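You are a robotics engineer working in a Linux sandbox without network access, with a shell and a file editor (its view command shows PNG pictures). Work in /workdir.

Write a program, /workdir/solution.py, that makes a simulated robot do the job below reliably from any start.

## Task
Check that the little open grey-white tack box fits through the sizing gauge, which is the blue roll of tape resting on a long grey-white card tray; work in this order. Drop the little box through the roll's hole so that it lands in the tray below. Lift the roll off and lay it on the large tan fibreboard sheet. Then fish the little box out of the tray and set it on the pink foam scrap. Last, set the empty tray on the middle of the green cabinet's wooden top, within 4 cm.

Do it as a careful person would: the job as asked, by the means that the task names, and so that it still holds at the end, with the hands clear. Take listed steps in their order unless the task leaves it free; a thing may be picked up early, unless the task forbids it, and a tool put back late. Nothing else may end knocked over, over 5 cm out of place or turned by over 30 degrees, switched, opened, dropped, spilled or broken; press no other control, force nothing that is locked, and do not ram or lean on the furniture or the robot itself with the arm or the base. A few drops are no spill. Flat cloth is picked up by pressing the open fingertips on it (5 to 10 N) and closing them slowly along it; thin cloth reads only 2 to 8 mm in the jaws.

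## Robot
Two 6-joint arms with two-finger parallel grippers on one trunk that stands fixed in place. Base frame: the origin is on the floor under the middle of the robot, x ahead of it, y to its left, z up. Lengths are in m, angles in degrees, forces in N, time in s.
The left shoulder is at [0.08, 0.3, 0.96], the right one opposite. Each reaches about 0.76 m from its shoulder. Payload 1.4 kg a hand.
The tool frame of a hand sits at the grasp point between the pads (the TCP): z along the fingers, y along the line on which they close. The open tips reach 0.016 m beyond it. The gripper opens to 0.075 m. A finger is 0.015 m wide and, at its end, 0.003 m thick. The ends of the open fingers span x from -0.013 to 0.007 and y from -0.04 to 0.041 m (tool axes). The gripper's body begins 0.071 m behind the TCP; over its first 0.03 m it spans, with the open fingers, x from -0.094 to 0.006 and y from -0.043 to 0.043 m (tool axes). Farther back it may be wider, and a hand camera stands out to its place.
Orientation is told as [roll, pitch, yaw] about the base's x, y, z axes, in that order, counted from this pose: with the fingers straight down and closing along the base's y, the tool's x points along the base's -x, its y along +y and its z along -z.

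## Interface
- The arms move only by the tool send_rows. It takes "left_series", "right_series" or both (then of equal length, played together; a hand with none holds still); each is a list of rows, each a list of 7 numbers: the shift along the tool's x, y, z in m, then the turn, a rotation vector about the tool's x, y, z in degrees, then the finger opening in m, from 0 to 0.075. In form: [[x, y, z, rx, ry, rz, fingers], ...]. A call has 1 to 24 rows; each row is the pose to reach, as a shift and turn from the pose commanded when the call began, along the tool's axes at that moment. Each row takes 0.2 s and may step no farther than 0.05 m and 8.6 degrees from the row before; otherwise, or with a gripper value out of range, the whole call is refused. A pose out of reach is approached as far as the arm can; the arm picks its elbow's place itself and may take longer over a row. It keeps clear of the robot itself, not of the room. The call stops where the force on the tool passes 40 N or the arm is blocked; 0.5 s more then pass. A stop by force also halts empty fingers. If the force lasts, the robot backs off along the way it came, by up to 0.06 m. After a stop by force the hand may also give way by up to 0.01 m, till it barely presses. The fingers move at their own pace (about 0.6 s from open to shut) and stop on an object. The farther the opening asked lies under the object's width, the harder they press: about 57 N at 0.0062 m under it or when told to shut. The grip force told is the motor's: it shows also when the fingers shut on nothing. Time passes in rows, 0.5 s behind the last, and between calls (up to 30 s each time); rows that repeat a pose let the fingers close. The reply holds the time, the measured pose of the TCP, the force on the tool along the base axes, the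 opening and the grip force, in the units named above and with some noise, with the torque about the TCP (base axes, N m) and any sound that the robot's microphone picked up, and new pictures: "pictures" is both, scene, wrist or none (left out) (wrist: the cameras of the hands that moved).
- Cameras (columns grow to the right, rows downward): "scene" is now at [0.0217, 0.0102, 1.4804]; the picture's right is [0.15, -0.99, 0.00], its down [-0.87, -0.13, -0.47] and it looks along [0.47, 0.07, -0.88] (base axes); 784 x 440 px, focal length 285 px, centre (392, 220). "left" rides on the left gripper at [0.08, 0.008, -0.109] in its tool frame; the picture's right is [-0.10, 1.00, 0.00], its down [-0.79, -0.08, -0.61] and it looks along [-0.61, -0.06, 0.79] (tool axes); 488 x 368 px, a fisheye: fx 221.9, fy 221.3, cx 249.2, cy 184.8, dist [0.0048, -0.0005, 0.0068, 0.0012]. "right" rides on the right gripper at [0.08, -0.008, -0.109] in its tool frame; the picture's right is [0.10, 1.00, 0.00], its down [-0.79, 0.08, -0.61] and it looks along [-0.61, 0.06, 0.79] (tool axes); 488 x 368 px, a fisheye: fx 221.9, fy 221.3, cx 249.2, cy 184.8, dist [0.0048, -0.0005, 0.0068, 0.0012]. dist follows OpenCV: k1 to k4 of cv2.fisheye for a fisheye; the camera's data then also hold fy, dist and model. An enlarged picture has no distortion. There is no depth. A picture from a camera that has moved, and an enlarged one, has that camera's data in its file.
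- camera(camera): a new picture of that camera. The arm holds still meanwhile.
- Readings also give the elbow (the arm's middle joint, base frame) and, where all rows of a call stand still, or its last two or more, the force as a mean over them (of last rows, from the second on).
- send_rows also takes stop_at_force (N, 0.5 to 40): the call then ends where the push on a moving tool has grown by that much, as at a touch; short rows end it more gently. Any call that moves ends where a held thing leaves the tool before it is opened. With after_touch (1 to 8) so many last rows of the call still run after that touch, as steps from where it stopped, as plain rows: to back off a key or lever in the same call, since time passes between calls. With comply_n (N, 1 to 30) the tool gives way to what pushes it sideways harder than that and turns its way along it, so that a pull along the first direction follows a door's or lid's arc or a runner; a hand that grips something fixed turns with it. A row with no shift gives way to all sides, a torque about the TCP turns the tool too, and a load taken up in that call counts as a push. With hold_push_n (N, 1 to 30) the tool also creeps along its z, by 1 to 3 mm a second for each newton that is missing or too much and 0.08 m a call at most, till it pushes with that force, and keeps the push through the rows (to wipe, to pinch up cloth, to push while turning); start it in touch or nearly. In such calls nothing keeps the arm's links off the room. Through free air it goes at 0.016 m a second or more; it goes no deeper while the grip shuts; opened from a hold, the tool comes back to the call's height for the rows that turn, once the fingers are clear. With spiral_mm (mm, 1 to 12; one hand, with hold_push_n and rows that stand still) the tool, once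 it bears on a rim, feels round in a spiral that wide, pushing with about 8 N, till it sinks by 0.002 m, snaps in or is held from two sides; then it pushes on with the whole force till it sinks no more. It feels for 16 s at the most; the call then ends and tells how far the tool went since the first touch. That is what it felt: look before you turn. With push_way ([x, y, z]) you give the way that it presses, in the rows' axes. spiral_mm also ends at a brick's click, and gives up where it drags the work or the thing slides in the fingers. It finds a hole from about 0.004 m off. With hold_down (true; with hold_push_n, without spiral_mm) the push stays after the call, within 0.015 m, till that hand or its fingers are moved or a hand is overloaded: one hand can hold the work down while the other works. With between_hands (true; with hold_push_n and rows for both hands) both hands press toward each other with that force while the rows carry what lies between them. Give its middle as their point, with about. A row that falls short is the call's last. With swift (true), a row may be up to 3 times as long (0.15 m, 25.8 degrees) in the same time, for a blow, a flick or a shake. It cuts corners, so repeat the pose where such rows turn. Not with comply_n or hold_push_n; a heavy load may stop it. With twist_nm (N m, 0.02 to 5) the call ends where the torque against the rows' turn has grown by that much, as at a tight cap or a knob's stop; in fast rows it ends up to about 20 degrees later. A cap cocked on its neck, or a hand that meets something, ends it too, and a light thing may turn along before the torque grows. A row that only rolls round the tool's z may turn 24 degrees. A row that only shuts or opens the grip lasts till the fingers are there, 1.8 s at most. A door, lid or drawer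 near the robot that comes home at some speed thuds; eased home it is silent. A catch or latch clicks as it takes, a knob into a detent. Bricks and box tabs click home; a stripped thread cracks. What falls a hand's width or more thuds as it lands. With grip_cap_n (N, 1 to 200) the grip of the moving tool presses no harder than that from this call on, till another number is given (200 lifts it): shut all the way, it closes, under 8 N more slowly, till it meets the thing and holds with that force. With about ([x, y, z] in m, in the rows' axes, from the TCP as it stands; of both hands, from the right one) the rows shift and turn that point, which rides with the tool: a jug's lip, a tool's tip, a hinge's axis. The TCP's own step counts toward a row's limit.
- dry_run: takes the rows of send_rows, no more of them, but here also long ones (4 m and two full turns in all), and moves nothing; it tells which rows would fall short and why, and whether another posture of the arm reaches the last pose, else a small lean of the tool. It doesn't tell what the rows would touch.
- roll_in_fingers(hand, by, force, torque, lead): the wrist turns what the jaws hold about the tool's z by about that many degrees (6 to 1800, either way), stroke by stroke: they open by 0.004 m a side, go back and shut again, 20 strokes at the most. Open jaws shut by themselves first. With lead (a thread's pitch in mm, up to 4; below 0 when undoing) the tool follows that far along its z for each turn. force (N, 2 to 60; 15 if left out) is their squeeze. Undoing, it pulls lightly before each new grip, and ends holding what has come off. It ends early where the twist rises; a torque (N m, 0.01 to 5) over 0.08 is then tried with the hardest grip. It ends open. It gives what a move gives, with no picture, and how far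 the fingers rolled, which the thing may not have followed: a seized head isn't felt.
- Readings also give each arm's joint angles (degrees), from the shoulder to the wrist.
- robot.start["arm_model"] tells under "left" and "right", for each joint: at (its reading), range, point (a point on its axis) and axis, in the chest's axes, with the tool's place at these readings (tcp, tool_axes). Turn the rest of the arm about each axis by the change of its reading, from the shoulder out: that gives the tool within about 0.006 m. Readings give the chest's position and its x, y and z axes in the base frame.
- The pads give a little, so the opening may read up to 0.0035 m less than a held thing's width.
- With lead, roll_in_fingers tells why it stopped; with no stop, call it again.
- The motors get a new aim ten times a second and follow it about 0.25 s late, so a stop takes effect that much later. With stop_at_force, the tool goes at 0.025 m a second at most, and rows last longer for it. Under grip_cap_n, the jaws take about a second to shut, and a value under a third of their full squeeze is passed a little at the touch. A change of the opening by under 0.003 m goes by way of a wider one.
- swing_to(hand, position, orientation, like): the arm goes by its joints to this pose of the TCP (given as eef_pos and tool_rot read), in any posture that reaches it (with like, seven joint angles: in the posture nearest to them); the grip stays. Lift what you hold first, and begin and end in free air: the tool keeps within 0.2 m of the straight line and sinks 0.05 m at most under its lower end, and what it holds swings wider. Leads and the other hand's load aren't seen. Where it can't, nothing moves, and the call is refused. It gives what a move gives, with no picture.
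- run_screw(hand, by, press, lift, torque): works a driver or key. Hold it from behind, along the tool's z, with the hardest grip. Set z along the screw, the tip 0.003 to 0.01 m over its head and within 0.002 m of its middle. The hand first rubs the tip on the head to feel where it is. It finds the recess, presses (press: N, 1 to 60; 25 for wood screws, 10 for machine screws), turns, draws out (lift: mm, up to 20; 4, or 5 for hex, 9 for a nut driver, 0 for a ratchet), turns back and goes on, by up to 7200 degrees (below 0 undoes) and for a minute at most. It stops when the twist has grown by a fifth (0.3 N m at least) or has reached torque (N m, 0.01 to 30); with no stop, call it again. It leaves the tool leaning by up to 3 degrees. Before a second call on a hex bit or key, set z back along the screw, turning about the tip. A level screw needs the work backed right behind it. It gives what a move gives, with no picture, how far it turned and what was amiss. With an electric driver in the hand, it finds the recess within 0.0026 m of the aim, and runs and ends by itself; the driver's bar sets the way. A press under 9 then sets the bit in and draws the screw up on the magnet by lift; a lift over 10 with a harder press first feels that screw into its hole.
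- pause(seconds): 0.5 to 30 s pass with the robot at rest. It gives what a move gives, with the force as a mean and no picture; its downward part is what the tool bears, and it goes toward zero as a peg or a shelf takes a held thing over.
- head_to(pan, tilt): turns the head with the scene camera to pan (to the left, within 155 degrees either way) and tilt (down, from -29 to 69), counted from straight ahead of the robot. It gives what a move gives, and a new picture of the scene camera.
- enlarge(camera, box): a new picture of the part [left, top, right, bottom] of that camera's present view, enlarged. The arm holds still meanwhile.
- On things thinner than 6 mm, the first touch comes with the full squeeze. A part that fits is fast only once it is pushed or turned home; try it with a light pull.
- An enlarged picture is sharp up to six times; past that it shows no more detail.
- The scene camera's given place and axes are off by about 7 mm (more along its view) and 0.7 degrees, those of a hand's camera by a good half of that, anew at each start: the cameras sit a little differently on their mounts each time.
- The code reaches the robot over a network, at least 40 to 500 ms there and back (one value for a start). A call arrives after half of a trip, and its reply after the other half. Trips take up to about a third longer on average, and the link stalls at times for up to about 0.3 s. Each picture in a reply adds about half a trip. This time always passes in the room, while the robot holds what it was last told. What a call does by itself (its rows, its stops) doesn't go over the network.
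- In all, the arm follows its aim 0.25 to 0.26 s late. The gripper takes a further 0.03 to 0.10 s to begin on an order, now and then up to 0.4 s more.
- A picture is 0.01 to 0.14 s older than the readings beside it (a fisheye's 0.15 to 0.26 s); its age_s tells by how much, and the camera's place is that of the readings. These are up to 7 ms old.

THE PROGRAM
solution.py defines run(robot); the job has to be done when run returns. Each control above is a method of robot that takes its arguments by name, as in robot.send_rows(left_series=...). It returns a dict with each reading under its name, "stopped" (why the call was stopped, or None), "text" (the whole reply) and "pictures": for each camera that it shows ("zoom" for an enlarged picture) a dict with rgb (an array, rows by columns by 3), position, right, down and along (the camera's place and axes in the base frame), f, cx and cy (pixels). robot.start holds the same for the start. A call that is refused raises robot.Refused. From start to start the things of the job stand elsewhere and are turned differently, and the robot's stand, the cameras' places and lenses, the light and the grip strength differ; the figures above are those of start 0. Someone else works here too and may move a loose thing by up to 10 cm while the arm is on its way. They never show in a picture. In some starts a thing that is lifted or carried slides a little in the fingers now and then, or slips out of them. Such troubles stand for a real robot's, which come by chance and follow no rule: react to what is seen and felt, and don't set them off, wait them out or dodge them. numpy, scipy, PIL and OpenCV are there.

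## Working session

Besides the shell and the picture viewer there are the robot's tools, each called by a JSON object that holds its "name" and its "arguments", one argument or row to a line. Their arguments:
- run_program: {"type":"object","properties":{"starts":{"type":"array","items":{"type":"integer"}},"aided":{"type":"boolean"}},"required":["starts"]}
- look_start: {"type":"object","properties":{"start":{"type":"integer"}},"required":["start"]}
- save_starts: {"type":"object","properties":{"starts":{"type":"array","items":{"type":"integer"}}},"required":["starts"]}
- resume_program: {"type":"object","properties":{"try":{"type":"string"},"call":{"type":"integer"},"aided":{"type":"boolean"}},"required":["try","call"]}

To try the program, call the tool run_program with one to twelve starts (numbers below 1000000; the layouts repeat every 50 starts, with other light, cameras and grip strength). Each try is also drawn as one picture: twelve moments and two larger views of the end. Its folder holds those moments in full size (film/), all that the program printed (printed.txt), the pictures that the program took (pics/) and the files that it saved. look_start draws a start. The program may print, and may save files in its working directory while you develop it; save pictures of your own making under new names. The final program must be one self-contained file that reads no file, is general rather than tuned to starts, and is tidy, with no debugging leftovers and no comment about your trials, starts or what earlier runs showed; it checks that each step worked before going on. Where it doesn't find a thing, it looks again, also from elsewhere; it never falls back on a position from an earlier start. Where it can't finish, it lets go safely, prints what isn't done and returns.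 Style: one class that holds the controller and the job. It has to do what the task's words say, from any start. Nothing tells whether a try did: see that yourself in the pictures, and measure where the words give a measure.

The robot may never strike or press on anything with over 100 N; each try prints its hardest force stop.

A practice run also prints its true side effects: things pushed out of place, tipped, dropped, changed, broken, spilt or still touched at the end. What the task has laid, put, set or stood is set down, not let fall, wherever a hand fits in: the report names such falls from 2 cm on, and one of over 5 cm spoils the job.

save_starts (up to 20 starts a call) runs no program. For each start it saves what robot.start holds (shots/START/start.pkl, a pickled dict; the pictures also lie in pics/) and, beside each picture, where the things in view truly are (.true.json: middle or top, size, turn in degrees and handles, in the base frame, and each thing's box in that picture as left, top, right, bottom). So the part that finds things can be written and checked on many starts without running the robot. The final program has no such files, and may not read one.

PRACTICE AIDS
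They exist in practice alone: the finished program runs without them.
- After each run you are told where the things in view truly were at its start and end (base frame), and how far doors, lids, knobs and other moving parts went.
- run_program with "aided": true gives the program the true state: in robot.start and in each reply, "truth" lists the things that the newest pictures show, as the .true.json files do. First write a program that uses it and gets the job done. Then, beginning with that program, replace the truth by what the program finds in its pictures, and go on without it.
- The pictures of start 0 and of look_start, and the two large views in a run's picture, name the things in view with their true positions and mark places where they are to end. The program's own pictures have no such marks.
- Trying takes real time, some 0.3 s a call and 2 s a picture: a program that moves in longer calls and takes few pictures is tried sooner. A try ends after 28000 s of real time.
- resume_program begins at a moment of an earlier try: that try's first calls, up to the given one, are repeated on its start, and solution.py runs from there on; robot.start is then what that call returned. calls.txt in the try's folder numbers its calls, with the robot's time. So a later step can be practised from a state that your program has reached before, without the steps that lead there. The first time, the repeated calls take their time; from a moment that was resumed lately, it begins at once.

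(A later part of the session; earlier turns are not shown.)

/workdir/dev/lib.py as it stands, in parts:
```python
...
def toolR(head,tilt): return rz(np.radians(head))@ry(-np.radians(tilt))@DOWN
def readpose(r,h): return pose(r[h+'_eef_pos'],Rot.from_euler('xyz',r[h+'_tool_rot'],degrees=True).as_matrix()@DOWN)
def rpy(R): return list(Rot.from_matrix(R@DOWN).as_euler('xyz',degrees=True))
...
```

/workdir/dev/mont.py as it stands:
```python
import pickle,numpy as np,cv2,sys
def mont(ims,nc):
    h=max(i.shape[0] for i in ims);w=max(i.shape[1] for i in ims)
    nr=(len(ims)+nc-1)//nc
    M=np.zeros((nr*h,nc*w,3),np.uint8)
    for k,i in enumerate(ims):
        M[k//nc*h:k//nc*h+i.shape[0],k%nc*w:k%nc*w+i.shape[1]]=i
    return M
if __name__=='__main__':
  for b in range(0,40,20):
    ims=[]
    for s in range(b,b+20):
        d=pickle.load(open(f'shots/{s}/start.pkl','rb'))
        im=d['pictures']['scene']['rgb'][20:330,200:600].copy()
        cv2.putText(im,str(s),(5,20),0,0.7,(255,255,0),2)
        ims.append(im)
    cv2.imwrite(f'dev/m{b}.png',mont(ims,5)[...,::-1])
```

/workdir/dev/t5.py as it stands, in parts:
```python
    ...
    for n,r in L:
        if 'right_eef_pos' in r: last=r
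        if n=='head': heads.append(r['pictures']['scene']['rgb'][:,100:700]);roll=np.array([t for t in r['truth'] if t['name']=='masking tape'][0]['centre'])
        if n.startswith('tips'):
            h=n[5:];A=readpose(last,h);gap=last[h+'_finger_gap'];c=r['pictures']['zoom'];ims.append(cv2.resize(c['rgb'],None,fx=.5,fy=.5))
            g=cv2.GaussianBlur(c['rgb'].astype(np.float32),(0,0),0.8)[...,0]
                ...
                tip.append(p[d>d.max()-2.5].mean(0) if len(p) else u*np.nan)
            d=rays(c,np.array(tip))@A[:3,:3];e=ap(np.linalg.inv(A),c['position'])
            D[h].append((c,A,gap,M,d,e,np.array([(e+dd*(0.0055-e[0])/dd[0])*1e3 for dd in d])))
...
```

View /workdir/dev/a.png

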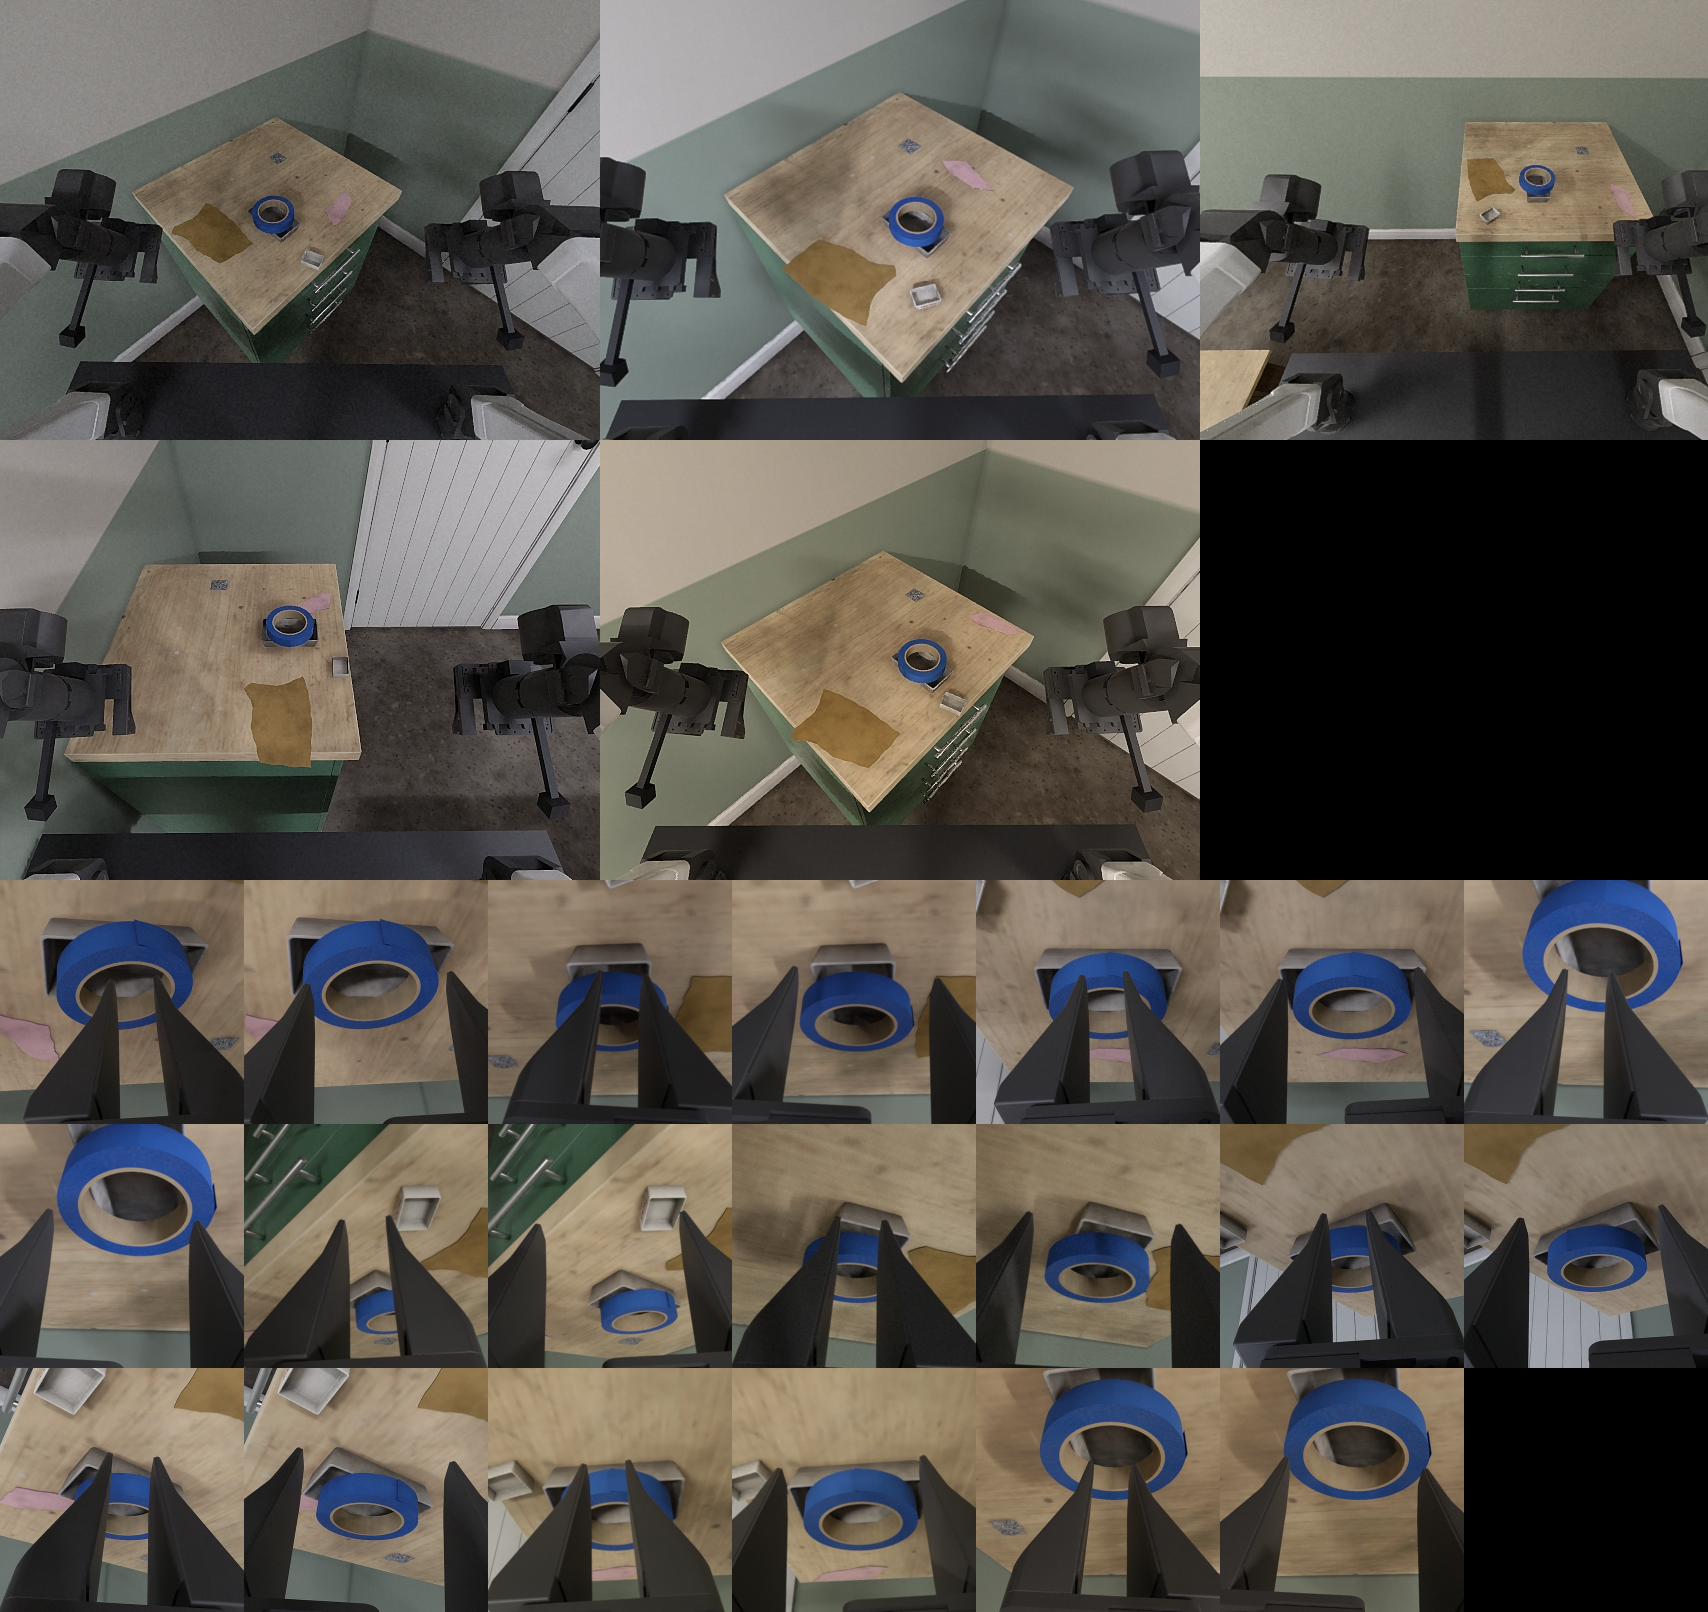

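```bash
cd /workdir; cat > dev/main.py <<'E'
"""Gauge the tack box through the tape roll, then put roll, box and tray in their places.

The head camera surveys the cabinet top before and after every step.  Close to a
thing, the hand camera fits that thing's edge model, which tells where the hand
truly is.  Grasp and set-down are planned together, for reach and clearance.
Lengths are in metres, angles in degrees, poses are 4 x 4 matrices in the base frame.
"""
import itertools

import cv2
import numpy as np
from scipy.spatial.transform import Rotation

# The things.  A solid's frame lies in its middle, with z toward its opening.
TOP_Z = 0.87
FLAT = 0.002
SIZE = {"box": np.array([0.050, 0.036, 0.016]), "tray": np.array([0.135, 0.075, 0.030]),
        "roll": np.array([0.112, 0.112, 0.025]), "top": np.array([0.592, 0.560, 0.030])}
WALL = {"box": 0.0015, "tray": 0.0034, "roll": 0.0165}
TAPER = {"box": 0.001, "tray": 0.0017, "top": 0.0}
CORE_RADIUS = 0.0425
SOLIDS = ("roll", "tray", "box")
FLATS = ("sheet", "foam")
CORNERS = np.array(list(itertools.product((-0.5, 0.5), repeat=3)))

# The robot.  Hand measures are in the tool frame.
SIDE = {"left": 1.0, "right": -1.0}
DOWN = np.diag([-1.0, 1.0, -1.0])
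UP = np.array([0.0, 0.0, 1.0])
TIP = np.array([0.0, 0.0, 0.016])
CAMERA = np.array([0.088, 0.0, -0.119])
CAMERA_RADIUS = 0.017
OPEN = 0.075
TILTS = np.arange(-30.0, 53.0, 4.0)

# The plan view of the room on which colours and flat things are mapped.
CELL = 0.002
MAP_ORIGIN = np.array([0.1, -0.7])
MAP_SHAPE = (700, 575)

# How brightness, warmth and pinkness (rows) rise and fall (columns) outward across an edge.
EDGES = {"rim": [[0, 1], [2, 0], [2, 0]], "cavity": [[1, 0], [0, 0], [0, 0]],
         "foot": [[0.7, 0.7], [2, 0], [2, 0]], "tape": [[0, 0], [0.3, 0], [0, 0]],
         "core": [[0, 0], [0, 0.3], [0, 0]], "foam": [[0, 0], [0, 0], [0, 4]],
         "sheet": [[0, 0], [0, 1.5], [0, 0]], "top": [[0, 0.5], [0, 2], [0, 0]],
         "finger": [[0.5, 0], [0, 0], [0, 0]]}
EDGE_KIND = {name: index for index, name in enumerate(EDGES)}
EDGE_GAIN = np.array(list(EDGES.values()), np.float32)


def pose(position, rotation=np.eye(3)):
    """Pose matrix, or a stack of them."""
    position = np.asarray(position, float)
    result = np.zeros(np.broadcast_shapes(position.shape[:-1], rotation.shape[:-2]) + (4, 4))
    result[..., :3, :3], result[..., :3, 3], result[..., 3, 3] = rotation, position, 1.0
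    return result


def turn(axis, degrees):
    """Rotation matrix about one base axis, or a stack of them."""
    vector = np.multiply.outer(degrees, np.eye(3)["xyz".index(axis)])
    return Rotation.from_rotvec(vector, degrees=True).as_matrix()


def twist(rotation):
    return Rotation.from_matrix(rotation).as_rotvec(degrees=True)


def unit(vectors):
    return vectors / (np.linalg.norm(vectors, axis=-1, keepdims=True) + 1e-12)


def carry_points(frame, points):
    return points @ np.swapaxes(frame[..., :3, :3], -1, -2) + frame[..., None, :3, 3]


def local_points(frame, points):
    return (points - frame[..., None, :3, 3]) @ frame[..., :3, :3]


def shifted(frame, offset):
    return pose(frame[..., :3, 3] + offset, frame[..., :3, :3])


def levelled(rotation):
    """The nearest rotation that rests on a face."""
    axis = np.abs(rotation[2]).argmax()
    return Rotation.align_vectors([UP], [rotation[:, axis] * np.sign(rotation[2, axis])])[0].as_matrix() @ rotation


def lean(rotation):
    return np.degrees(np.arccos(min(1.0, np.abs(rotation[2]).max())))


def project(picture, points):
    """Pixels of base-frame points."""
    d = (points - picture["position"]) @ np.array([picture["right"], picture["down"], picture["along"]]).T
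    if picture.get("model") == "fisheye":
        radius = np.hypot(d[..., 0], d[..., 1]) + 1e-12
        angle = np.arctan2(radius, d[..., 2])
        gain = angle * np.polyval([*picture["dist"][::-1], 1.0], angle ** 2) / radius
    else:
        gain = 1.0 / np.maximum(d[..., 2], 1e-3)
    return np.stack([picture["cx"] + picture["f"] * gain * d[..., 0],
                     picture["cy"] + picture.get("fy", picture["f"]) * gain * d[..., 1]], -1)


def rays(picture, pixels):
    """Lines of sight through pixels of a picture without distortion."""
    flat = (pixels - [picture["cx"], picture["cy"]]) / picture["f"]
    return flat @ np.array([picture["right"], picture["down"]]) + picture["along"]


def moved_camera(picture, motion):
    axes = {key: motion[:3, :3] @ picture[key] for key in ("right", "down", "along")}
    return {**picture, **axes, "position": motion[:3, :3] @ picture["position"] + motion[:3, 3]}


def sample(image, pixels):
    pixels = pixels.astype(np.float32)
    return cv2.remap(image, pixels[..., 0], pixels[..., 1], cv2.INTER_LINEAR, borderMode=cv2.BORDER_REPLICATE)


def in_picture(picture, pixels):
    return ((pixels >= 0) & (pixels <= np.array(picture["rgb"].shape[1::-1]) - 1)).all(-1)


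def colours(rgb, blur):
    """Brightness, warmth and pinkness as logarithms, so that light and colour cast only add offsets."""
    red, green, blue = np.moveaxis(np.log(cv2.GaussianBlur(rgb.astype(np.float32), (0, 0), blur) + 12), 2, 0)
    return np.dstack([(red + green + blue) / 3, red - blue, (red + blue) / 2 - green])


def edge_response(slope, gain):
    return (np.maximum(slope, 0) * gain[..., 0] + np.maximum(-slope, 0) * gain[..., 1]).sum(-1)


def cells(points):
    return (points[..., :2] - MAP_ORIGIN) / CELL


def line(start, end, spacing):
    count = max(2, int(np.linalg.norm(end - start) / spacing))
    return np.linspace(start, end, count + 2)[1:-1]


def circle(count):
    angle = np.linspace(0, 2 * np.pi, count, endpoint=False)
    return np.c_[np.cos(angle), np.sin(angle), np.zeros(count)]


class Gauger:
    """The controller of both arms and the job."""

    def __init__(self, robot):
        self.robot = robot
        self.reading = robot.start
        self.aim = {hand: self.read_pose(hand) for hand in SIDE}
        self.trim = {hand: np.zeros(3) for hand in SIDE}
        self.bias = {hand: (np.zeros(3), np.eye(3)) for hand in SIDE}
        self.gap = {hand: OPEN for hand in SIDE}
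        self.lens = {hand: moved_camera(robot.start["pictures"][hand], np.linalg.inv(self.aim[hand]))
                     for hand in SIDE}
        self.mount = {}
        self.parked = set()
        self.head = None
        self.head_fix = np.eye(4)
        self.things = {}
        self.outline = {}
        self.held = None
        self.box_dropped = False
        self.shell = {name: self.shell_points(name) for name in SOLIDS}
        columns, rows = np.meshgrid(np.arange(MAP_SHAPE[1]), np.arange(MAP_SHAPE[0]))
        self.floor_plan = np.dstack([MAP_ORIGIN[0] + CELL * columns, MAP_ORIGIN[1] + CELL * rows,
                                     np.full(MAP_SHAPE, TOP_Z + FLAT)])

    # ------------------------------------------------------------------ shapes

    @staticmethod
    def shell_points(name):
        """Points along a solid's edges, for clearance tests."""
        half = SIZE[name] / 2
        if name == "roll":
            return np.vstack([circle(72) * radius + UP * half[2] * side
                              for radius in (half[0], half[0] - WALL[name]) for side in (-1, 1)])
        inner = half - [WALL[name], WALL[name], 0]
        points = [CORNERS * 2 * half]
        for a, b in itertools.combinations(CORNERS * 2, 2):
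            if (a != b).sum() == 1:
                points.append(line(a * half, b * half, 0.004))
                if a[2] == b[2] == 1:
                    points.append(line(a * inner, b * inner, 0.004))
        return np.vstack(points)

    @staticmethod
    def solid_distance(name, points, hollow=True):
        """Roughly how far points in a solid's frame lie outside its material."""
        beyond = np.abs(points) - SIZE[name] / 2
        if name == "roll":
            sideways = np.hypot(points[..., 0], points[..., 1]) - SIZE[name][0] / 2
            cavity = -sideways - WALL[name]
        else:
            sideways = beyond[..., :2].max(-1)
            cavity = np.minimum(-sideways, points[..., 2] + SIZE[name][2] / 2) - WALL[name]
        outside = np.maximum(sideways, beyond[..., 2])
        return np.maximum(outside, cavity) if hollow else outside

    @staticmethod
    def hand_distance(points, gap):
        """Roughly how far points in the tool frame lie outside the wedge fingers and the gripper's body."""
        x, aside, back = points[..., 0], np.abs(points[..., 1]) - gap / 2, TIP[2] - points[..., 2]
        finger = np.maximum.reduce([-back, back - 0.09, x - 0.007, (-x - 0.007 - 0.85 * back) * 0.76,
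                                    -aside, (aside - 0.003 - 0.28 * back) * 0.96])
        body = np.maximum.reduce([x - 0.007, -0.094 - x, np.abs(points[..., 1]) - 0.07, 0.08 - back])
        return np.minimum(finger, body)

    def edges(self, name, eye):
        """The edges of a model that show from an eye in its frame: points, tangents, outward ways, kinds."""
        if name in FLATS:
            points = self.outline[name]
            tangents = unit(np.roll(points, -1, 0) - np.roll(points, 1, 0))
            return points, tangents, np.cross(tangents, UP), np.full(len(points), EDGE_KIND[name])
        if name == "roll":
            radius, _, height = SIZE[name] / 2
            out = circle(72)
            top = UP * height * np.sign(eye[2])
            tape = out * radius + np.where((out @ eye > radius)[:, None], -top, top)
            out = np.vstack([out, out])
            kinds = np.repeat([EDGE_KIND["tape"], EDGE_KIND["core"]], 72)
            return np.vstack([tape, out[:72] * CORE_RADIUS + top]), np.cross(UP, out), out, kinds
        pieces = self.finger_edges(name) if name in SIDE else self.block_edges(name, eye)
        rows = [(point, unit(end - start), out, EDGE_KIND[kind])
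                for start, end, out, kind, spacing in pieces for point in line(start, end, spacing)]
        return tuple(np.array(column) for column in zip(*rows))

    @staticmethod
    def block_edges(name, eye):
        half = SIZE[name] / 2
        spacing = half[0] / 9
        foot = half - [TAPER[name], TAPER[name], 0]
        facing = lambda axis, sign: eye[axis] * sign > half[axis]
        for a, b in itertools.combinations(CORNERS * 2, 2):
            if (a != b).sum() != 1:
                continue
            out = (a + b) / 2
            first, second = np.flatnonzero(out)
            start, end = (corner * (half if corner[2] > 0 else foot) for corner in (a, b))
            if facing(first, out[first]) != facing(second, out[second]) and (out[2] or abs(unit(eye)[2]) < 0.8):
                kind = "top" if name == "top" else "rim" if out[2] > 0 and facing(2, 1) else "foot"
                yield start, end, out, kind, spacing
            if name != "top" and out[2] > 0 and facing(2, 1):
                inner = half - [WALL[name], WALL[name], 0]
                yield a * inner, b * inner, out * [1, 1, 0], "cavity", spacing

    def finger_edges(self, hand):
        """The outline of both fingertips as the hand's own camera sees it, about the point between them."""
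        back = [(0.0055, 0.0030, -0.0015), (0.0055, 0.0060, -0.0140), (0.0055, 0.0085, -0.0260)]
        pad = [(0.0030, 0.0, 0.0), (-0.0070, 0.0, -0.0005), (-0.0220, 0.0, -0.0180)]
        for side in (-1, 1):
            place = lambda p: np.array([p[0], side * (p[1] + self.reading[hand + "_finger_gap"] / 2), p[2]])
            for chain, way in ((back, side), (pad, -side)):
                for a, b in zip(chain, chain[1:]):
                    yield place(a), place(b), np.array([0.0, way, 0.0]), "finger", 0.0012
            yield place((0.0055, 0.0005, 0.0)), place((0.0055, 0.0028, 0.0)), UP, "finger", 0.0004

    def radius(self, name):
        if name in FLATS:
            return np.linalg.norm(self.outline[name], axis=1).max()
        return 0.045 if name in SIDE else np.linalg.norm(SIZE[name]) / 2 * (0.75 if name == "roll" else 1.0)

    def height(self, name):
        """The level of a solid's highest point."""
        return carry_points(self.things[name], self.shell[name])[:, 2].max()

    def depth_map(self, name):
        """How far each cell of the plan view lies inside a flat thing or the top; below zero outside it."""
        outline = self.outline[name] if name in FLATS else CORNERS[[1, 3, 7, 5]] * SIZE[name]
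        mask = np.zeros(MAP_SHAPE, np.uint8)
        cv2.fillPoly(mask, [np.round(cells(carry_points(self.things[name], outline))).astype(np.int32)], 1)
        inside, outside = (cv2.distanceTransform(m, cv2.DIST_L2, 5) for m in (mask, 1 - mask))
        return (inside - outside) * CELL

    @staticmethod
    def on_map(plan, points):
        index = np.clip(np.round(cells(points)).astype(int), 0, np.array(MAP_SHAPE[::-1]) - 1)
        return plan[index[..., 1], index[..., 0]]

    # ------------------------------------------------------------ model fitting

    def visible(self, name, points, picture):
        """Which points of a thing are hidden neither by another solid nor by the hand that looks."""
        steps = np.arange(0.004, 0.12, 0.002)[:, None]
        sight = (points[:, None] + unit(picture["position"] - points)[:, None] * steps).reshape(-1, 3)
        hidden = np.zeros(len(sight), bool)
        if name not in SIDE:
            for other in SOLIDS:
                if other != name and other in self.things:
                    hidden |= self.solid_distance(other, local_points(self.things[other], sight)) < 0.001
            if "tool" in picture:
                hidden |= self.hand_distance(local_points(picture["tool"], sight), picture["gap"]) < 0.001
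        return ~hidden.reshape(len(points), -1).any(1) & in_picture(picture, project(picture, points))

    def seen_edges(self, name, frame, picture, view):
        """A model's visible edge points, with their pixels and outward normals in a view, and their share."""
        points, tangents, outward, kinds = self.edges(name, local_points(frame, picture["position"][None])[0])
        keep = self.visible(name, carry_points(frame, points), picture)
        pixels, ahead, outside = (project(view, carry_points(frame, points[keep] + 1e-4 * way))
                                  for way in (0.0, tangents[keep], outward[keep]))
        normals = unit(ahead - pixels)[:, ::-1] * [-1, 1]
        normals *= np.sign((normals * (outside - pixels)).sum(1))[:, None]
        return points[keep], pixels, normals, kinds[keep], keep.mean()

    @staticmethod
    def facing_view(picture, centre, half_width, scale):
        """The picture redrawn as a camera would see it that looks straight at a point; scale in pixels a metre."""
        distance = np.linalg.norm(centre - picture["position"])
        along = unit(centre - picture["position"])
        right = unit(np.cross(picture["down"], along))
        view = {"position": picture["position"], "right": right, "down": np.cross(along, right), "along": along}
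        native = np.linalg.norm(project(picture, centre + 1e-3 * right) - project(picture, centre)) * 1e3
        scale = min(scale, 1.2 * native)
        middle = int(half_width * scale) + 12
        view.update(f=scale * distance, cx=middle, cy=middle)
        grid = np.dstack(np.meshgrid(np.arange(2 * middle + 1), np.arange(2 * middle + 1)))
        source = colours(picture["rgb"], max(0.8, 0.6 * native / scale))
        view["colours"] = sample(source, project(picture, picture["position"] + rays(view, grid)))
        return view

    def search(self, name, picture, guesses, reach):
        """The likeliest few poses among guesses about one point, each slid over the picture by up to reach."""
        centre, radius = guesses[0][:3, 3], self.radius(name)
        distance = np.linalg.norm(centre - picture["position"])
        view = self.facing_view(picture, centre, 1.4 * radius + reach, 40 / radius)
        down, across = np.gradient(view["colours"], axis=(0, 1))
        span = int(reach * view["f"] / distance) + 1
        maps, found = {}, []
        for guess in guesses:
            _, pixels, normals, kinds, _ = self.seen_edges(name, guess, picture, view)
            ways = np.round(np.arctan2(normals[:, 1], normals[:, 0]) * 8 / np.pi).astype(int) % 16
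            total = np.zeros((2 * span + 1, 2 * span + 1), np.float32)
            for (u, v), key in zip(np.clip(np.round(pixels).astype(int), 0, len(down) - 1), zip(kinds, ways)):
                if key not in maps:
                    angle = key[1] * np.pi / 8
                    response = edge_response(across * np.cos(angle) + down * np.sin(angle), EDGE_GAIN[key[0]])
                    strength = np.minimum(response / 0.08, 1).astype(np.float32)
                    maps[key] = np.pad(0.7 * cv2.dilate(strength, np.ones((3, 3))) + 0.3 * strength, span)
                total += maps[key][v:v + 2 * span + 1, u:u + 2 * span + 1]
            v, u = np.unravel_index(total.argmax(), total.shape)
            sight = rays(view, np.array([view["cx"] + u - span, view["cy"] + v - span]))
            position = view["position"] + unit(sight) * np.linalg.norm(guess[:3, 3] - view["position"])
            found.append((total.max() / (len(pixels) + 10), pose(position, guess[:3, :3])))
        return [frame for _, frame in sorted(found, key=lambda pair: -pair[0])[:4]]

    @staticmethod
    def snap(view, pixels, normals, kinds, span):
        """The best edge within span pixels along each normal, and how clear it is."""
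        steps = np.arange(-span - 1, span + 2)
        profile = sample(view["colours"], pixels[:, None] + steps[:, None] * normals[:, None])
        response = edge_response((profile[:, 2:] - profile[:, :-2]) / 2, EDGE_GAIN[kinds][:, None])
        steps = steps[1:-1]
        best = np.clip((response * np.exp(-0.5 * (steps / span) ** 2)).argmax(1), 1, len(steps) - 2)
        before, peak, after = (response[np.arange(len(best)), best + k] for k in (-1, 0, 1))
        offset = steps[best] + np.clip(0.5 * (after - before) / np.maximum(2 * peak - before - after, 1e-6), -1, 1)
        return pixels + offset[:, None] * normals, np.clip((peak - 0.008) / 0.02, 0, 1)

    def refine(self, name, picture, view, frame, prior, spread):
        """Draw a pose onto the picture's edges.  Gives the pose and the share of its edges that were found."""
        nudge = lambda f, d: pose(f[:3, 3] + d[:3], Rotation.from_rotvec(d[3:], degrees=True).as_matrix() @ f[:3, :3])
        stiffness = np.asarray(spread, float) ** -2
        probe = np.array([1e-5] * 3 + [1e-2] * 3)
        for span in (10, 8, 6, 4, 3, 3):
            points, pixels, normals, kinds, share = self.seen_edges(name, frame, picture, view)
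            if share < 0.15:
                return frame, 0.0
            targets, clarity = self.snap(view, pixels, normals, kinds, span)
            miss = lambda f: ((project(view, carry_points(f, points)) - targets) * normals).sum(1)
            for _ in range(2):
                error = miss(frame)
                slope = np.stack([miss(nudge(frame, step)) - error for step in np.diag(probe)], 1) / probe
                weight = clarity / (1 + (4 * error / span) ** 2) / 4
                offset = np.r_[frame[:3, 3] - prior[:3, 3], twist(frame[:3, :3] @ prior[:3, :3].T)]
                frame = nudge(frame, -np.linalg.solve(slope.T @ (slope * weight[:, None]) + np.diag(stiffness),
                                                      slope.T @ (weight * error) + stiffness * offset))
        return frame, (clarity * (np.abs(miss(frame)) < 1.5)).sum() / (len(points) + 5)

    def fit(self, name, picture, guess, reach, spread, yaws=(0,), depths=(0,)):
        """Find a model near a guess.  spread: how far its height (m) and its lean (degrees) may be off."""
        sight = unit(guess[:3, 3] - picture["position"])
        guesses = [pose(guess[:3, 3] + sight * depth, turn("z", yaw) @ guess[:3, :3])
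                   for depth in depths for yaw in ((0,) if name == "roll" else yaws)]
        spread = [0.05, 0.05, spread[0], spread[1], spread[1], 0.01 if name == "roll" else 30]
        radius = self.radius(name)
        fits = []
        for start in self.search(name, picture, guesses, reach):
            view = self.facing_view(picture, start[:3, 3], 1.5 * radius, 110 / radius if name != "top" else 600)
            prior = pose([*start[:2, 3], guess[2, 3]], start[:3, :3])
            fits.append(self.refine(name, picture, view, start, prior, spread))
        return max(fits, key=lambda pair: pair[1])

    # ------------------------------------------------------------------ pictures

    def picture(self, camera, centre=None, radius=0.0):
        """A new picture with its camera in the true place, enlarged about a point if one is given."""
        if camera == "scene":
            whole, fix = self.head, self.head_fix
        else:
            read, true = self.read_pose(camera), self.hand_pose(camera)
            whole = moved_camera(self.lens[camera], read)
            fix = true @ pose(self.mount.get(camera, np.zeros(3))) @ np.linalg.inv(read)
        frame = np.array(whole["rgb"].shape[1::-1])
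        low, high = np.zeros(2), frame
        if centre is not None:
            axes = np.array([whole["right"], whole["down"], whole["along"]])
            pixels = project(moved_camera(whole, fix), centre + radius * np.vstack([axes, -axes]))
            low, high = np.clip(pixels.min(0), 0, frame - 20), np.clip(pixels.max(0), 20, frame)
        if (high - low).min() < 20 or (high - low).max() > 0.55 * frame[0] and camera != "scene" or centre is None:
            result = self.robot.camera(camera=camera)["pictures"][camera]
        else:
            box = [int(value) for value in (*low, *high)]
            result = self.robot.enlarge(camera=camera, box=box)["pictures"]["zoom"]
        result = moved_camera(result, fix)
        if camera != "scene":
            result.update(tool=true, gap=self.reading[camera + "_finger_gap"])
        return result

    def colour_masks(self, picture):
        """Plan-view masks of the things' colours, judged against the wood in the same picture."""
        pixels = project(picture, self.floor_plan)
        plan = sample(colours(picture["rgb"], 0.8), pixels)
        shown = in_picture(picture, pixels)
        if "top" in self.things:
            depth = self.depth_map("top")
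            bare, region = shown & (depth > 0), shown & (depth > -0.04)
        else:
            tape = self.blobs(shown & (plan[..., 1] < np.median(plan[..., 1][shown]) - 0.45), 0.003)
            if not tape:
                return {}
            bare, region = shown & (np.linalg.norm(self.floor_plan - tape[0][1], axis=2) < 0.16), shown
        if not bare.any():
            return {}
        bare &= plan[..., 0] > np.percentile(plan[..., 0][bare], 90) - 0.6
        bright, warm, pink = np.moveaxis(plan - np.median(plan[bare], axis=0), 2, 0)
        foam = (pink > 0.085) & (warm > -0.3) & (bright > -0.6)
        grey = (warm < -0.13) & (warm > -0.5) & (pink > -0.02) & ~foam & (bright > -0.7)
        masks = {"roll": warm < -0.55, "sheet": (warm > 0.17) & (bright > -0.9), "foam": foam,
                 "top": (warm > -0.11) & (bright > -0.55) & (pink > -0.04), "tray": grey, "box": grey}
        return {name: mask & region for name, mask in masks.items()}

    def blobs(self, mask, least_area):
        """The mask's patches with their middles, the largest first."""
        mask = cv2.morphologyEx(mask.astype(np.uint8), cv2.MORPH_OPEN, np.ones((3, 3), np.uint8))
        count, labels, stats, middles = cv2.connectedComponentsWithStats(mask)
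        order = sorted(range(1, count), key=lambda i: -stats[i, cv2.CC_STAT_AREA])
        return [(labels == i, np.array([*(MAP_ORIGIN + CELL * middles[i]), TOP_Z + FLAT]))
                for i in order if stats[i, cv2.CC_STAT_AREA] * CELL ** 2 >= least_area]

    @staticmethod
    def at_level(point, eye, level):
        """A point moved along its line of sight to a height."""
        return eye + (point - eye) * (level - eye[2]) / (point[2] - eye[2])

    def covered(self, picture, names, margin):
        """The cells of the plan view that these solids hide."""
        mask = np.zeros(MAP_SHAPE, np.uint8)
        for name in names:
            if name in self.things:
                points = carry_points(self.things[name], self.shell[name])
                shadow = [self.at_level(point, picture["position"], TOP_Z) for point in points[::3]]
                cv2.fillConvexPoly(mask, cv2.convexHull(np.round(cells(np.array(shadow))).astype(np.int32)), 1)
        return cv2.dilate(mask, np.ones((2 * int(margin / CELL) + 1,) * 2, np.uint8)) > 0

    # -------------------------------------------------------------------- survey

    def turn_head(self, pan, tilt):
        """Aim the head, find the cabinet top, and correct the camera's place so that the top lies level."""
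        self.head = self.robot.head_to(pan=pan, tilt=tilt)["pictures"]["scene"]
        masks = self.colour_masks(self.head)
        patches = self.blobs(masks["top"] | masks["sheet"], 0.1) if masks else []
        if not patches:
            return False
        middle, _, angle = cv2.minAreaRect(np.argwhere(patches[0][0])[:, ::-1].astype(np.float32))
        guess = pose([*(MAP_ORIGIN + CELL * np.array(middle)), TOP_Z - SIZE["top"][2] / 2], turn("z", angle))
        top, quality = self.fit("top", self.head, guess, 0.04, (0.008, 1.0), yaws=(-3, 0, 3, 87, 90, 93))
        if quality < 0.4:
            return False
        eye, level = self.head["position"], levelled(top[:3, :3])
        fix = level @ top[:3, :3].T
        middle = eye + fix @ (top[:3, 3] - eye)
        self.things["top"] = pose([*middle[:2], guess[2, 3]], level)
        self.head_fix = pose(eye - fix @ eye + UP * (guess[2, 3] - middle[2]), fix)
        return True

    def survey(self, needed):
        """Park the hands and find everything with the head camera, trying other views for what is needed."""
        for hand in SIDE:
            self.park(hand)
        for attempt, (pan, tilt) in enumerate([(0, 52), (-15, 58), (15, 58), (0, 45)]):
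            if attempt or "top" not in self.things:
                if not self.turn_head(pan, tilt):
                    continue
                if attempt > 1:
                    for hand in SIDE:
                        self.park(hand, aside=True)
            overview = self.picture("scene", self.things["top"][:3, 3], 0.37)
            masks = self.colour_masks(overview)
            for name in SOLIDS:
                self.things.pop(name, None)
            close_ups = []
            for name in SOLIDS:
                self.find_solid(name, overview, masks[name], close_ups)
            for name in FLATS:
                self.find_flat(name, overview, masks[name])
            if all(name in self.things for name in needed):
                return True
        return False

    def find_solid(self, name, overview, mask, close_ups):
        """Check the places where a solid may be in enlarged pictures, and keep the pose that fits."""
        eye, half = overview["position"], SIZE[name][2] / 2
        mask = mask & ~self.covered(overview, SOLIDS, 0.004) & (self.depth_map("top") > -0.012)
        patches = self.blobs(mask, 0.0004 if name == "box" else 0.0025)
        places = [self.at_level(middle, eye, TOP_Z + half + 0.015 * (name == "roll"))
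                  for _, middle in sorted(patches, key=lambda patch: patch[1][0])[:5]]
        if name == "tray" and "roll" in self.things and self.height("roll") > TOP_Z + 0.04:
            places.insert(0, np.array([*self.things["roll"][:2, 3], TOP_Z + half]))
        if name == "box" and "tray" in self.things:
            inside = carry_points(self.things["tray"], np.array([[x, 0, -0.004] for x in (0, -0.035, 0.035)]))
            places = [*inside, *places] if self.box_dropped else [*places, *inside]
        rests = [np.eye(3)]
        if name == "box":
            rests += [turn("x", 180), turn("x", 90), turn("y", 90)]
        best, best_quality = None, 0.45
        for rest, place in itertools.product(rests, places):
            upright = rest[2, 2] > 0
            close_up = next((picture for centre, picture in close_ups
                             if np.linalg.norm((centre - place)[:2]) + self.radius(name) < 0.085), None)
            if close_up is None:
                close_up = self.picture("scene", place, 0.085)
                close_ups.append((place, close_up))
            yaws = np.arange(0, 180 if abs(rest[2, 2]) > 0.5 else 360, 10 if name == "box" else 6)
            frame, quality = self.fit(name, close_up, pose(place, rest), 0.03, (0.02, 8), yaws)
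            quality -= 0.0 if upright else 0.25
            if quality > best_quality and self.supported(name, frame):
                best, best_quality = self.resting(name, frame, eye), quality
            if best_quality > 0.66:
                break
        if best is not None:
            self.things[name] = best

    def supported(self, name, frame):
        """Whether a fitted pose lies over the top, at a height where the thing can rest."""
        bottom = carry_points(frame, self.shell[name])[:, 2].min() - TOP_Z
        return self.on_map(self.depth_map("top"), frame[:3, 3]) > -0.01 and -0.025 < bottom < 0.075

    def resting(self, name, frame, eye):
        """A fitted pose put down, along its line of sight, on what lies under it."""
        rotation = levelled(frame[:3, :3]) if lean(frame[:3, :3]) < 8 else frame[:3, :3]
        drop = -(self.shell[name] @ rotation[2]).min()
        levels = [TOP_Z]
        if name == "roll":
            levels.append(TOP_Z + SIZE["tray"][2])
        if name == "box":
            for other in ("tray", "roll"):
                if other in self.things:
                    over = local_points(self.things[other], frame[None, :3, 3]) * [1, 1, 0]
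                    if self.solid_distance(other, over, hollow=False)[0] < 0:
                        levels.append(self.height(other))
                        levels[0] = TOP_Z + (WALL["tray"] if other == "tray" else levels[0] - TOP_Z)
        level = min(levels, key=lambda z: abs(z + drop - frame[2, 3]))
        if lean(rotation) > 1 and frame[2, 3] - drop > levels[0] + 0.01:
            return frame
        return pose(self.at_level(frame[:3, 3], eye, level + drop), rotation)

    def find_flat(self, name, overview, mask):
        """Trace a flat thing, unless it still lies as traced before and is now partly hidden."""
        hidden = self.covered(overview, SOLIDS, 0.004)
        patches = self.blobs(mask & ~hidden & (self.depth_map("top") > (-0.04 if name == "sheet" else -0.01)), 0.0003)
        if not patches:
            self.things.pop(name, None)
            return
        patch = np.any([part for part, middle in patches if np.linalg.norm(middle - patches[0][1]) < 0.13], axis=0)
        if name in self.things:
            depth = self.depth_map(name)
            if (depth[patch] > -0.005).mean() > 0.96 and patch.sum() < 0.95 * (depth > 0).sum():
                return
        contours = cv2.findContours(patch.astype(np.uint8), cv2.RETR_EXTERNAL, cv2.CHAIN_APPROX_NONE)[0]
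        contour = contours[0] if len(contours) == 1 else cv2.convexHull(np.vstack(contours))
        ring = MAP_ORIGIN + CELL * contour[::-1 if cv2.contourArea(contour, True) < 0 else 1, 0]
        ring = np.vstack([ring, ring[:1]])
        along = np.r_[0, np.cumsum(np.linalg.norm(np.diff(ring, axis=0), axis=1))]
        marks = np.linspace(0, along[-1], 80, endpoint=False)
        points = np.c_[np.interp(marks, along, ring[:, 0]), np.interp(marks, along, ring[:, 1]),
                       np.full(len(marks), TOP_Z + FLAT)]
        outward = np.cross(unit(np.roll(points, -1, 0) - np.roll(points, 1, 0)), UP)
        pixels = project(overview, points)
        normals = unit(project(overview, points + 1e-4 * outward) - pixels)
        pixels, _ = self.snap({"colours": colours(overview["rgb"], 0.8)}, pixels, normals,
                              np.full(len(marks), EDGE_KIND[name]), 3)
        eye = overview["position"]
        points = np.array([self.at_level(eye + ray, eye, TOP_Z + FLAT) for ray in rays(overview, pixels)])
        moments = cv2.moments(points[:, :2].astype(np.float32))
        middle = np.array([moments["m10"] / moments["m00"], moments["m01"] / moments["m00"], TOP_Z + FLAT])
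        self.things[name], self.outline[name] = pose(middle), points - middle

    # ---------------------------------------------------------- looks from a hand

    def calibrate_camera(self, hand):
        """Find where the hand's camera sits on its mount, from the fingertips in its picture."""
        tips = self.hand_pose(hand) @ pose(TIP)
        picture = self.picture(hand, tips[:3, 3], 0.058)
        view = self.facing_view(picture, tips[:3, 3], 0.07, 3000)
        start = self.search(hand, picture, [tips], 0.012)[0]
        frame, quality = self.refine(hand, picture, view, start, tips, [0.005] * 3 + [0.4] * 3)
        if quality > 0.5:
            self.mount[hand] = tips[:3, :3].T @ (tips[:3, 3] - frame[:3, 3])

    def look_at(self, hand, name, picture=None):
        """Correct where the hand is from a thing seen near its surveyed place.  False if it is not there."""
        known = self.things[name]
        picture = picture or self.picture(hand, known[:3, 3], self.radius(name) + 0.025)
        spread = (0.006, 2.0) if name in FLATS else (0.015, 5.0)
        seen, quality = self.fit(name, picture, known, 0.035, spread, (0, -7, 7), (0, -0.012, 0.012))
        if quality < 0.45:
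            return False
        tool = known @ np.linalg.inv(seen) @ picture["tool"]
        change = np.linalg.norm(tool[:3, 3] - picture["tool"][:3, 3])
        if change > 0.035 or np.linalg.norm(twist(known[:3, :3] @ seen[:3, :3].T)) > 14:
            return False
        self.set_hand_pose(hand, tool)
        return True

    def look_in_hand(self, hand, picture=None):
        """Measure how the held thing sits in the fingers.  False if it is not seen there."""
        _, name, seat = self.held
        expected = self.hand_pose(hand) @ seat
        picture = picture or self.picture(hand, expected[:3, 3], self.radius(name) + 0.015)
        seen, quality = self.fit(name, picture, expected, 0.012, (0.01, 12), (0, -6, 6), (0, -0.008, 0.008))
        if quality < 0.45 or np.linalg.norm(seen[:3, 3] - expected[:3, 3]) > 0.022:
            return False
        self.held = (hand, name, np.linalg.inv(picture["tool"]) @ seen)
        self.things[name] = seen
        return True

    def find_again(self, hand, name):
        """Look round with the hand's camera for a goal that is no longer where it was."""
        picture = self.picture(hand)
        known = self.things[name]
        masks = self.colour_masks(picture)
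        for _, middle in self.blobs(masks[name], 0.0008)[:2] if masks else []:
            guess = pose(self.at_level(middle, picture["position"], known[2, 3]), known[:3, :3])
            seen, quality = self.fit(name, picture, guess, 0.04, (0.005, 2.0), np.arange(0, 360, 8))
            if quality > 0.5:
                self.things[name] = pose([*seen[:2, 3], known[2, 3]], levelled(seen[:3, :3]))
                if name == "roll":
                    self.things["tray"] = shifted(self.things["tray"], self.things[name][:3, 3] - known[:3, 3])
                return True
        return False

    # -------------------------------------------------------------------- motion

    @staticmethod
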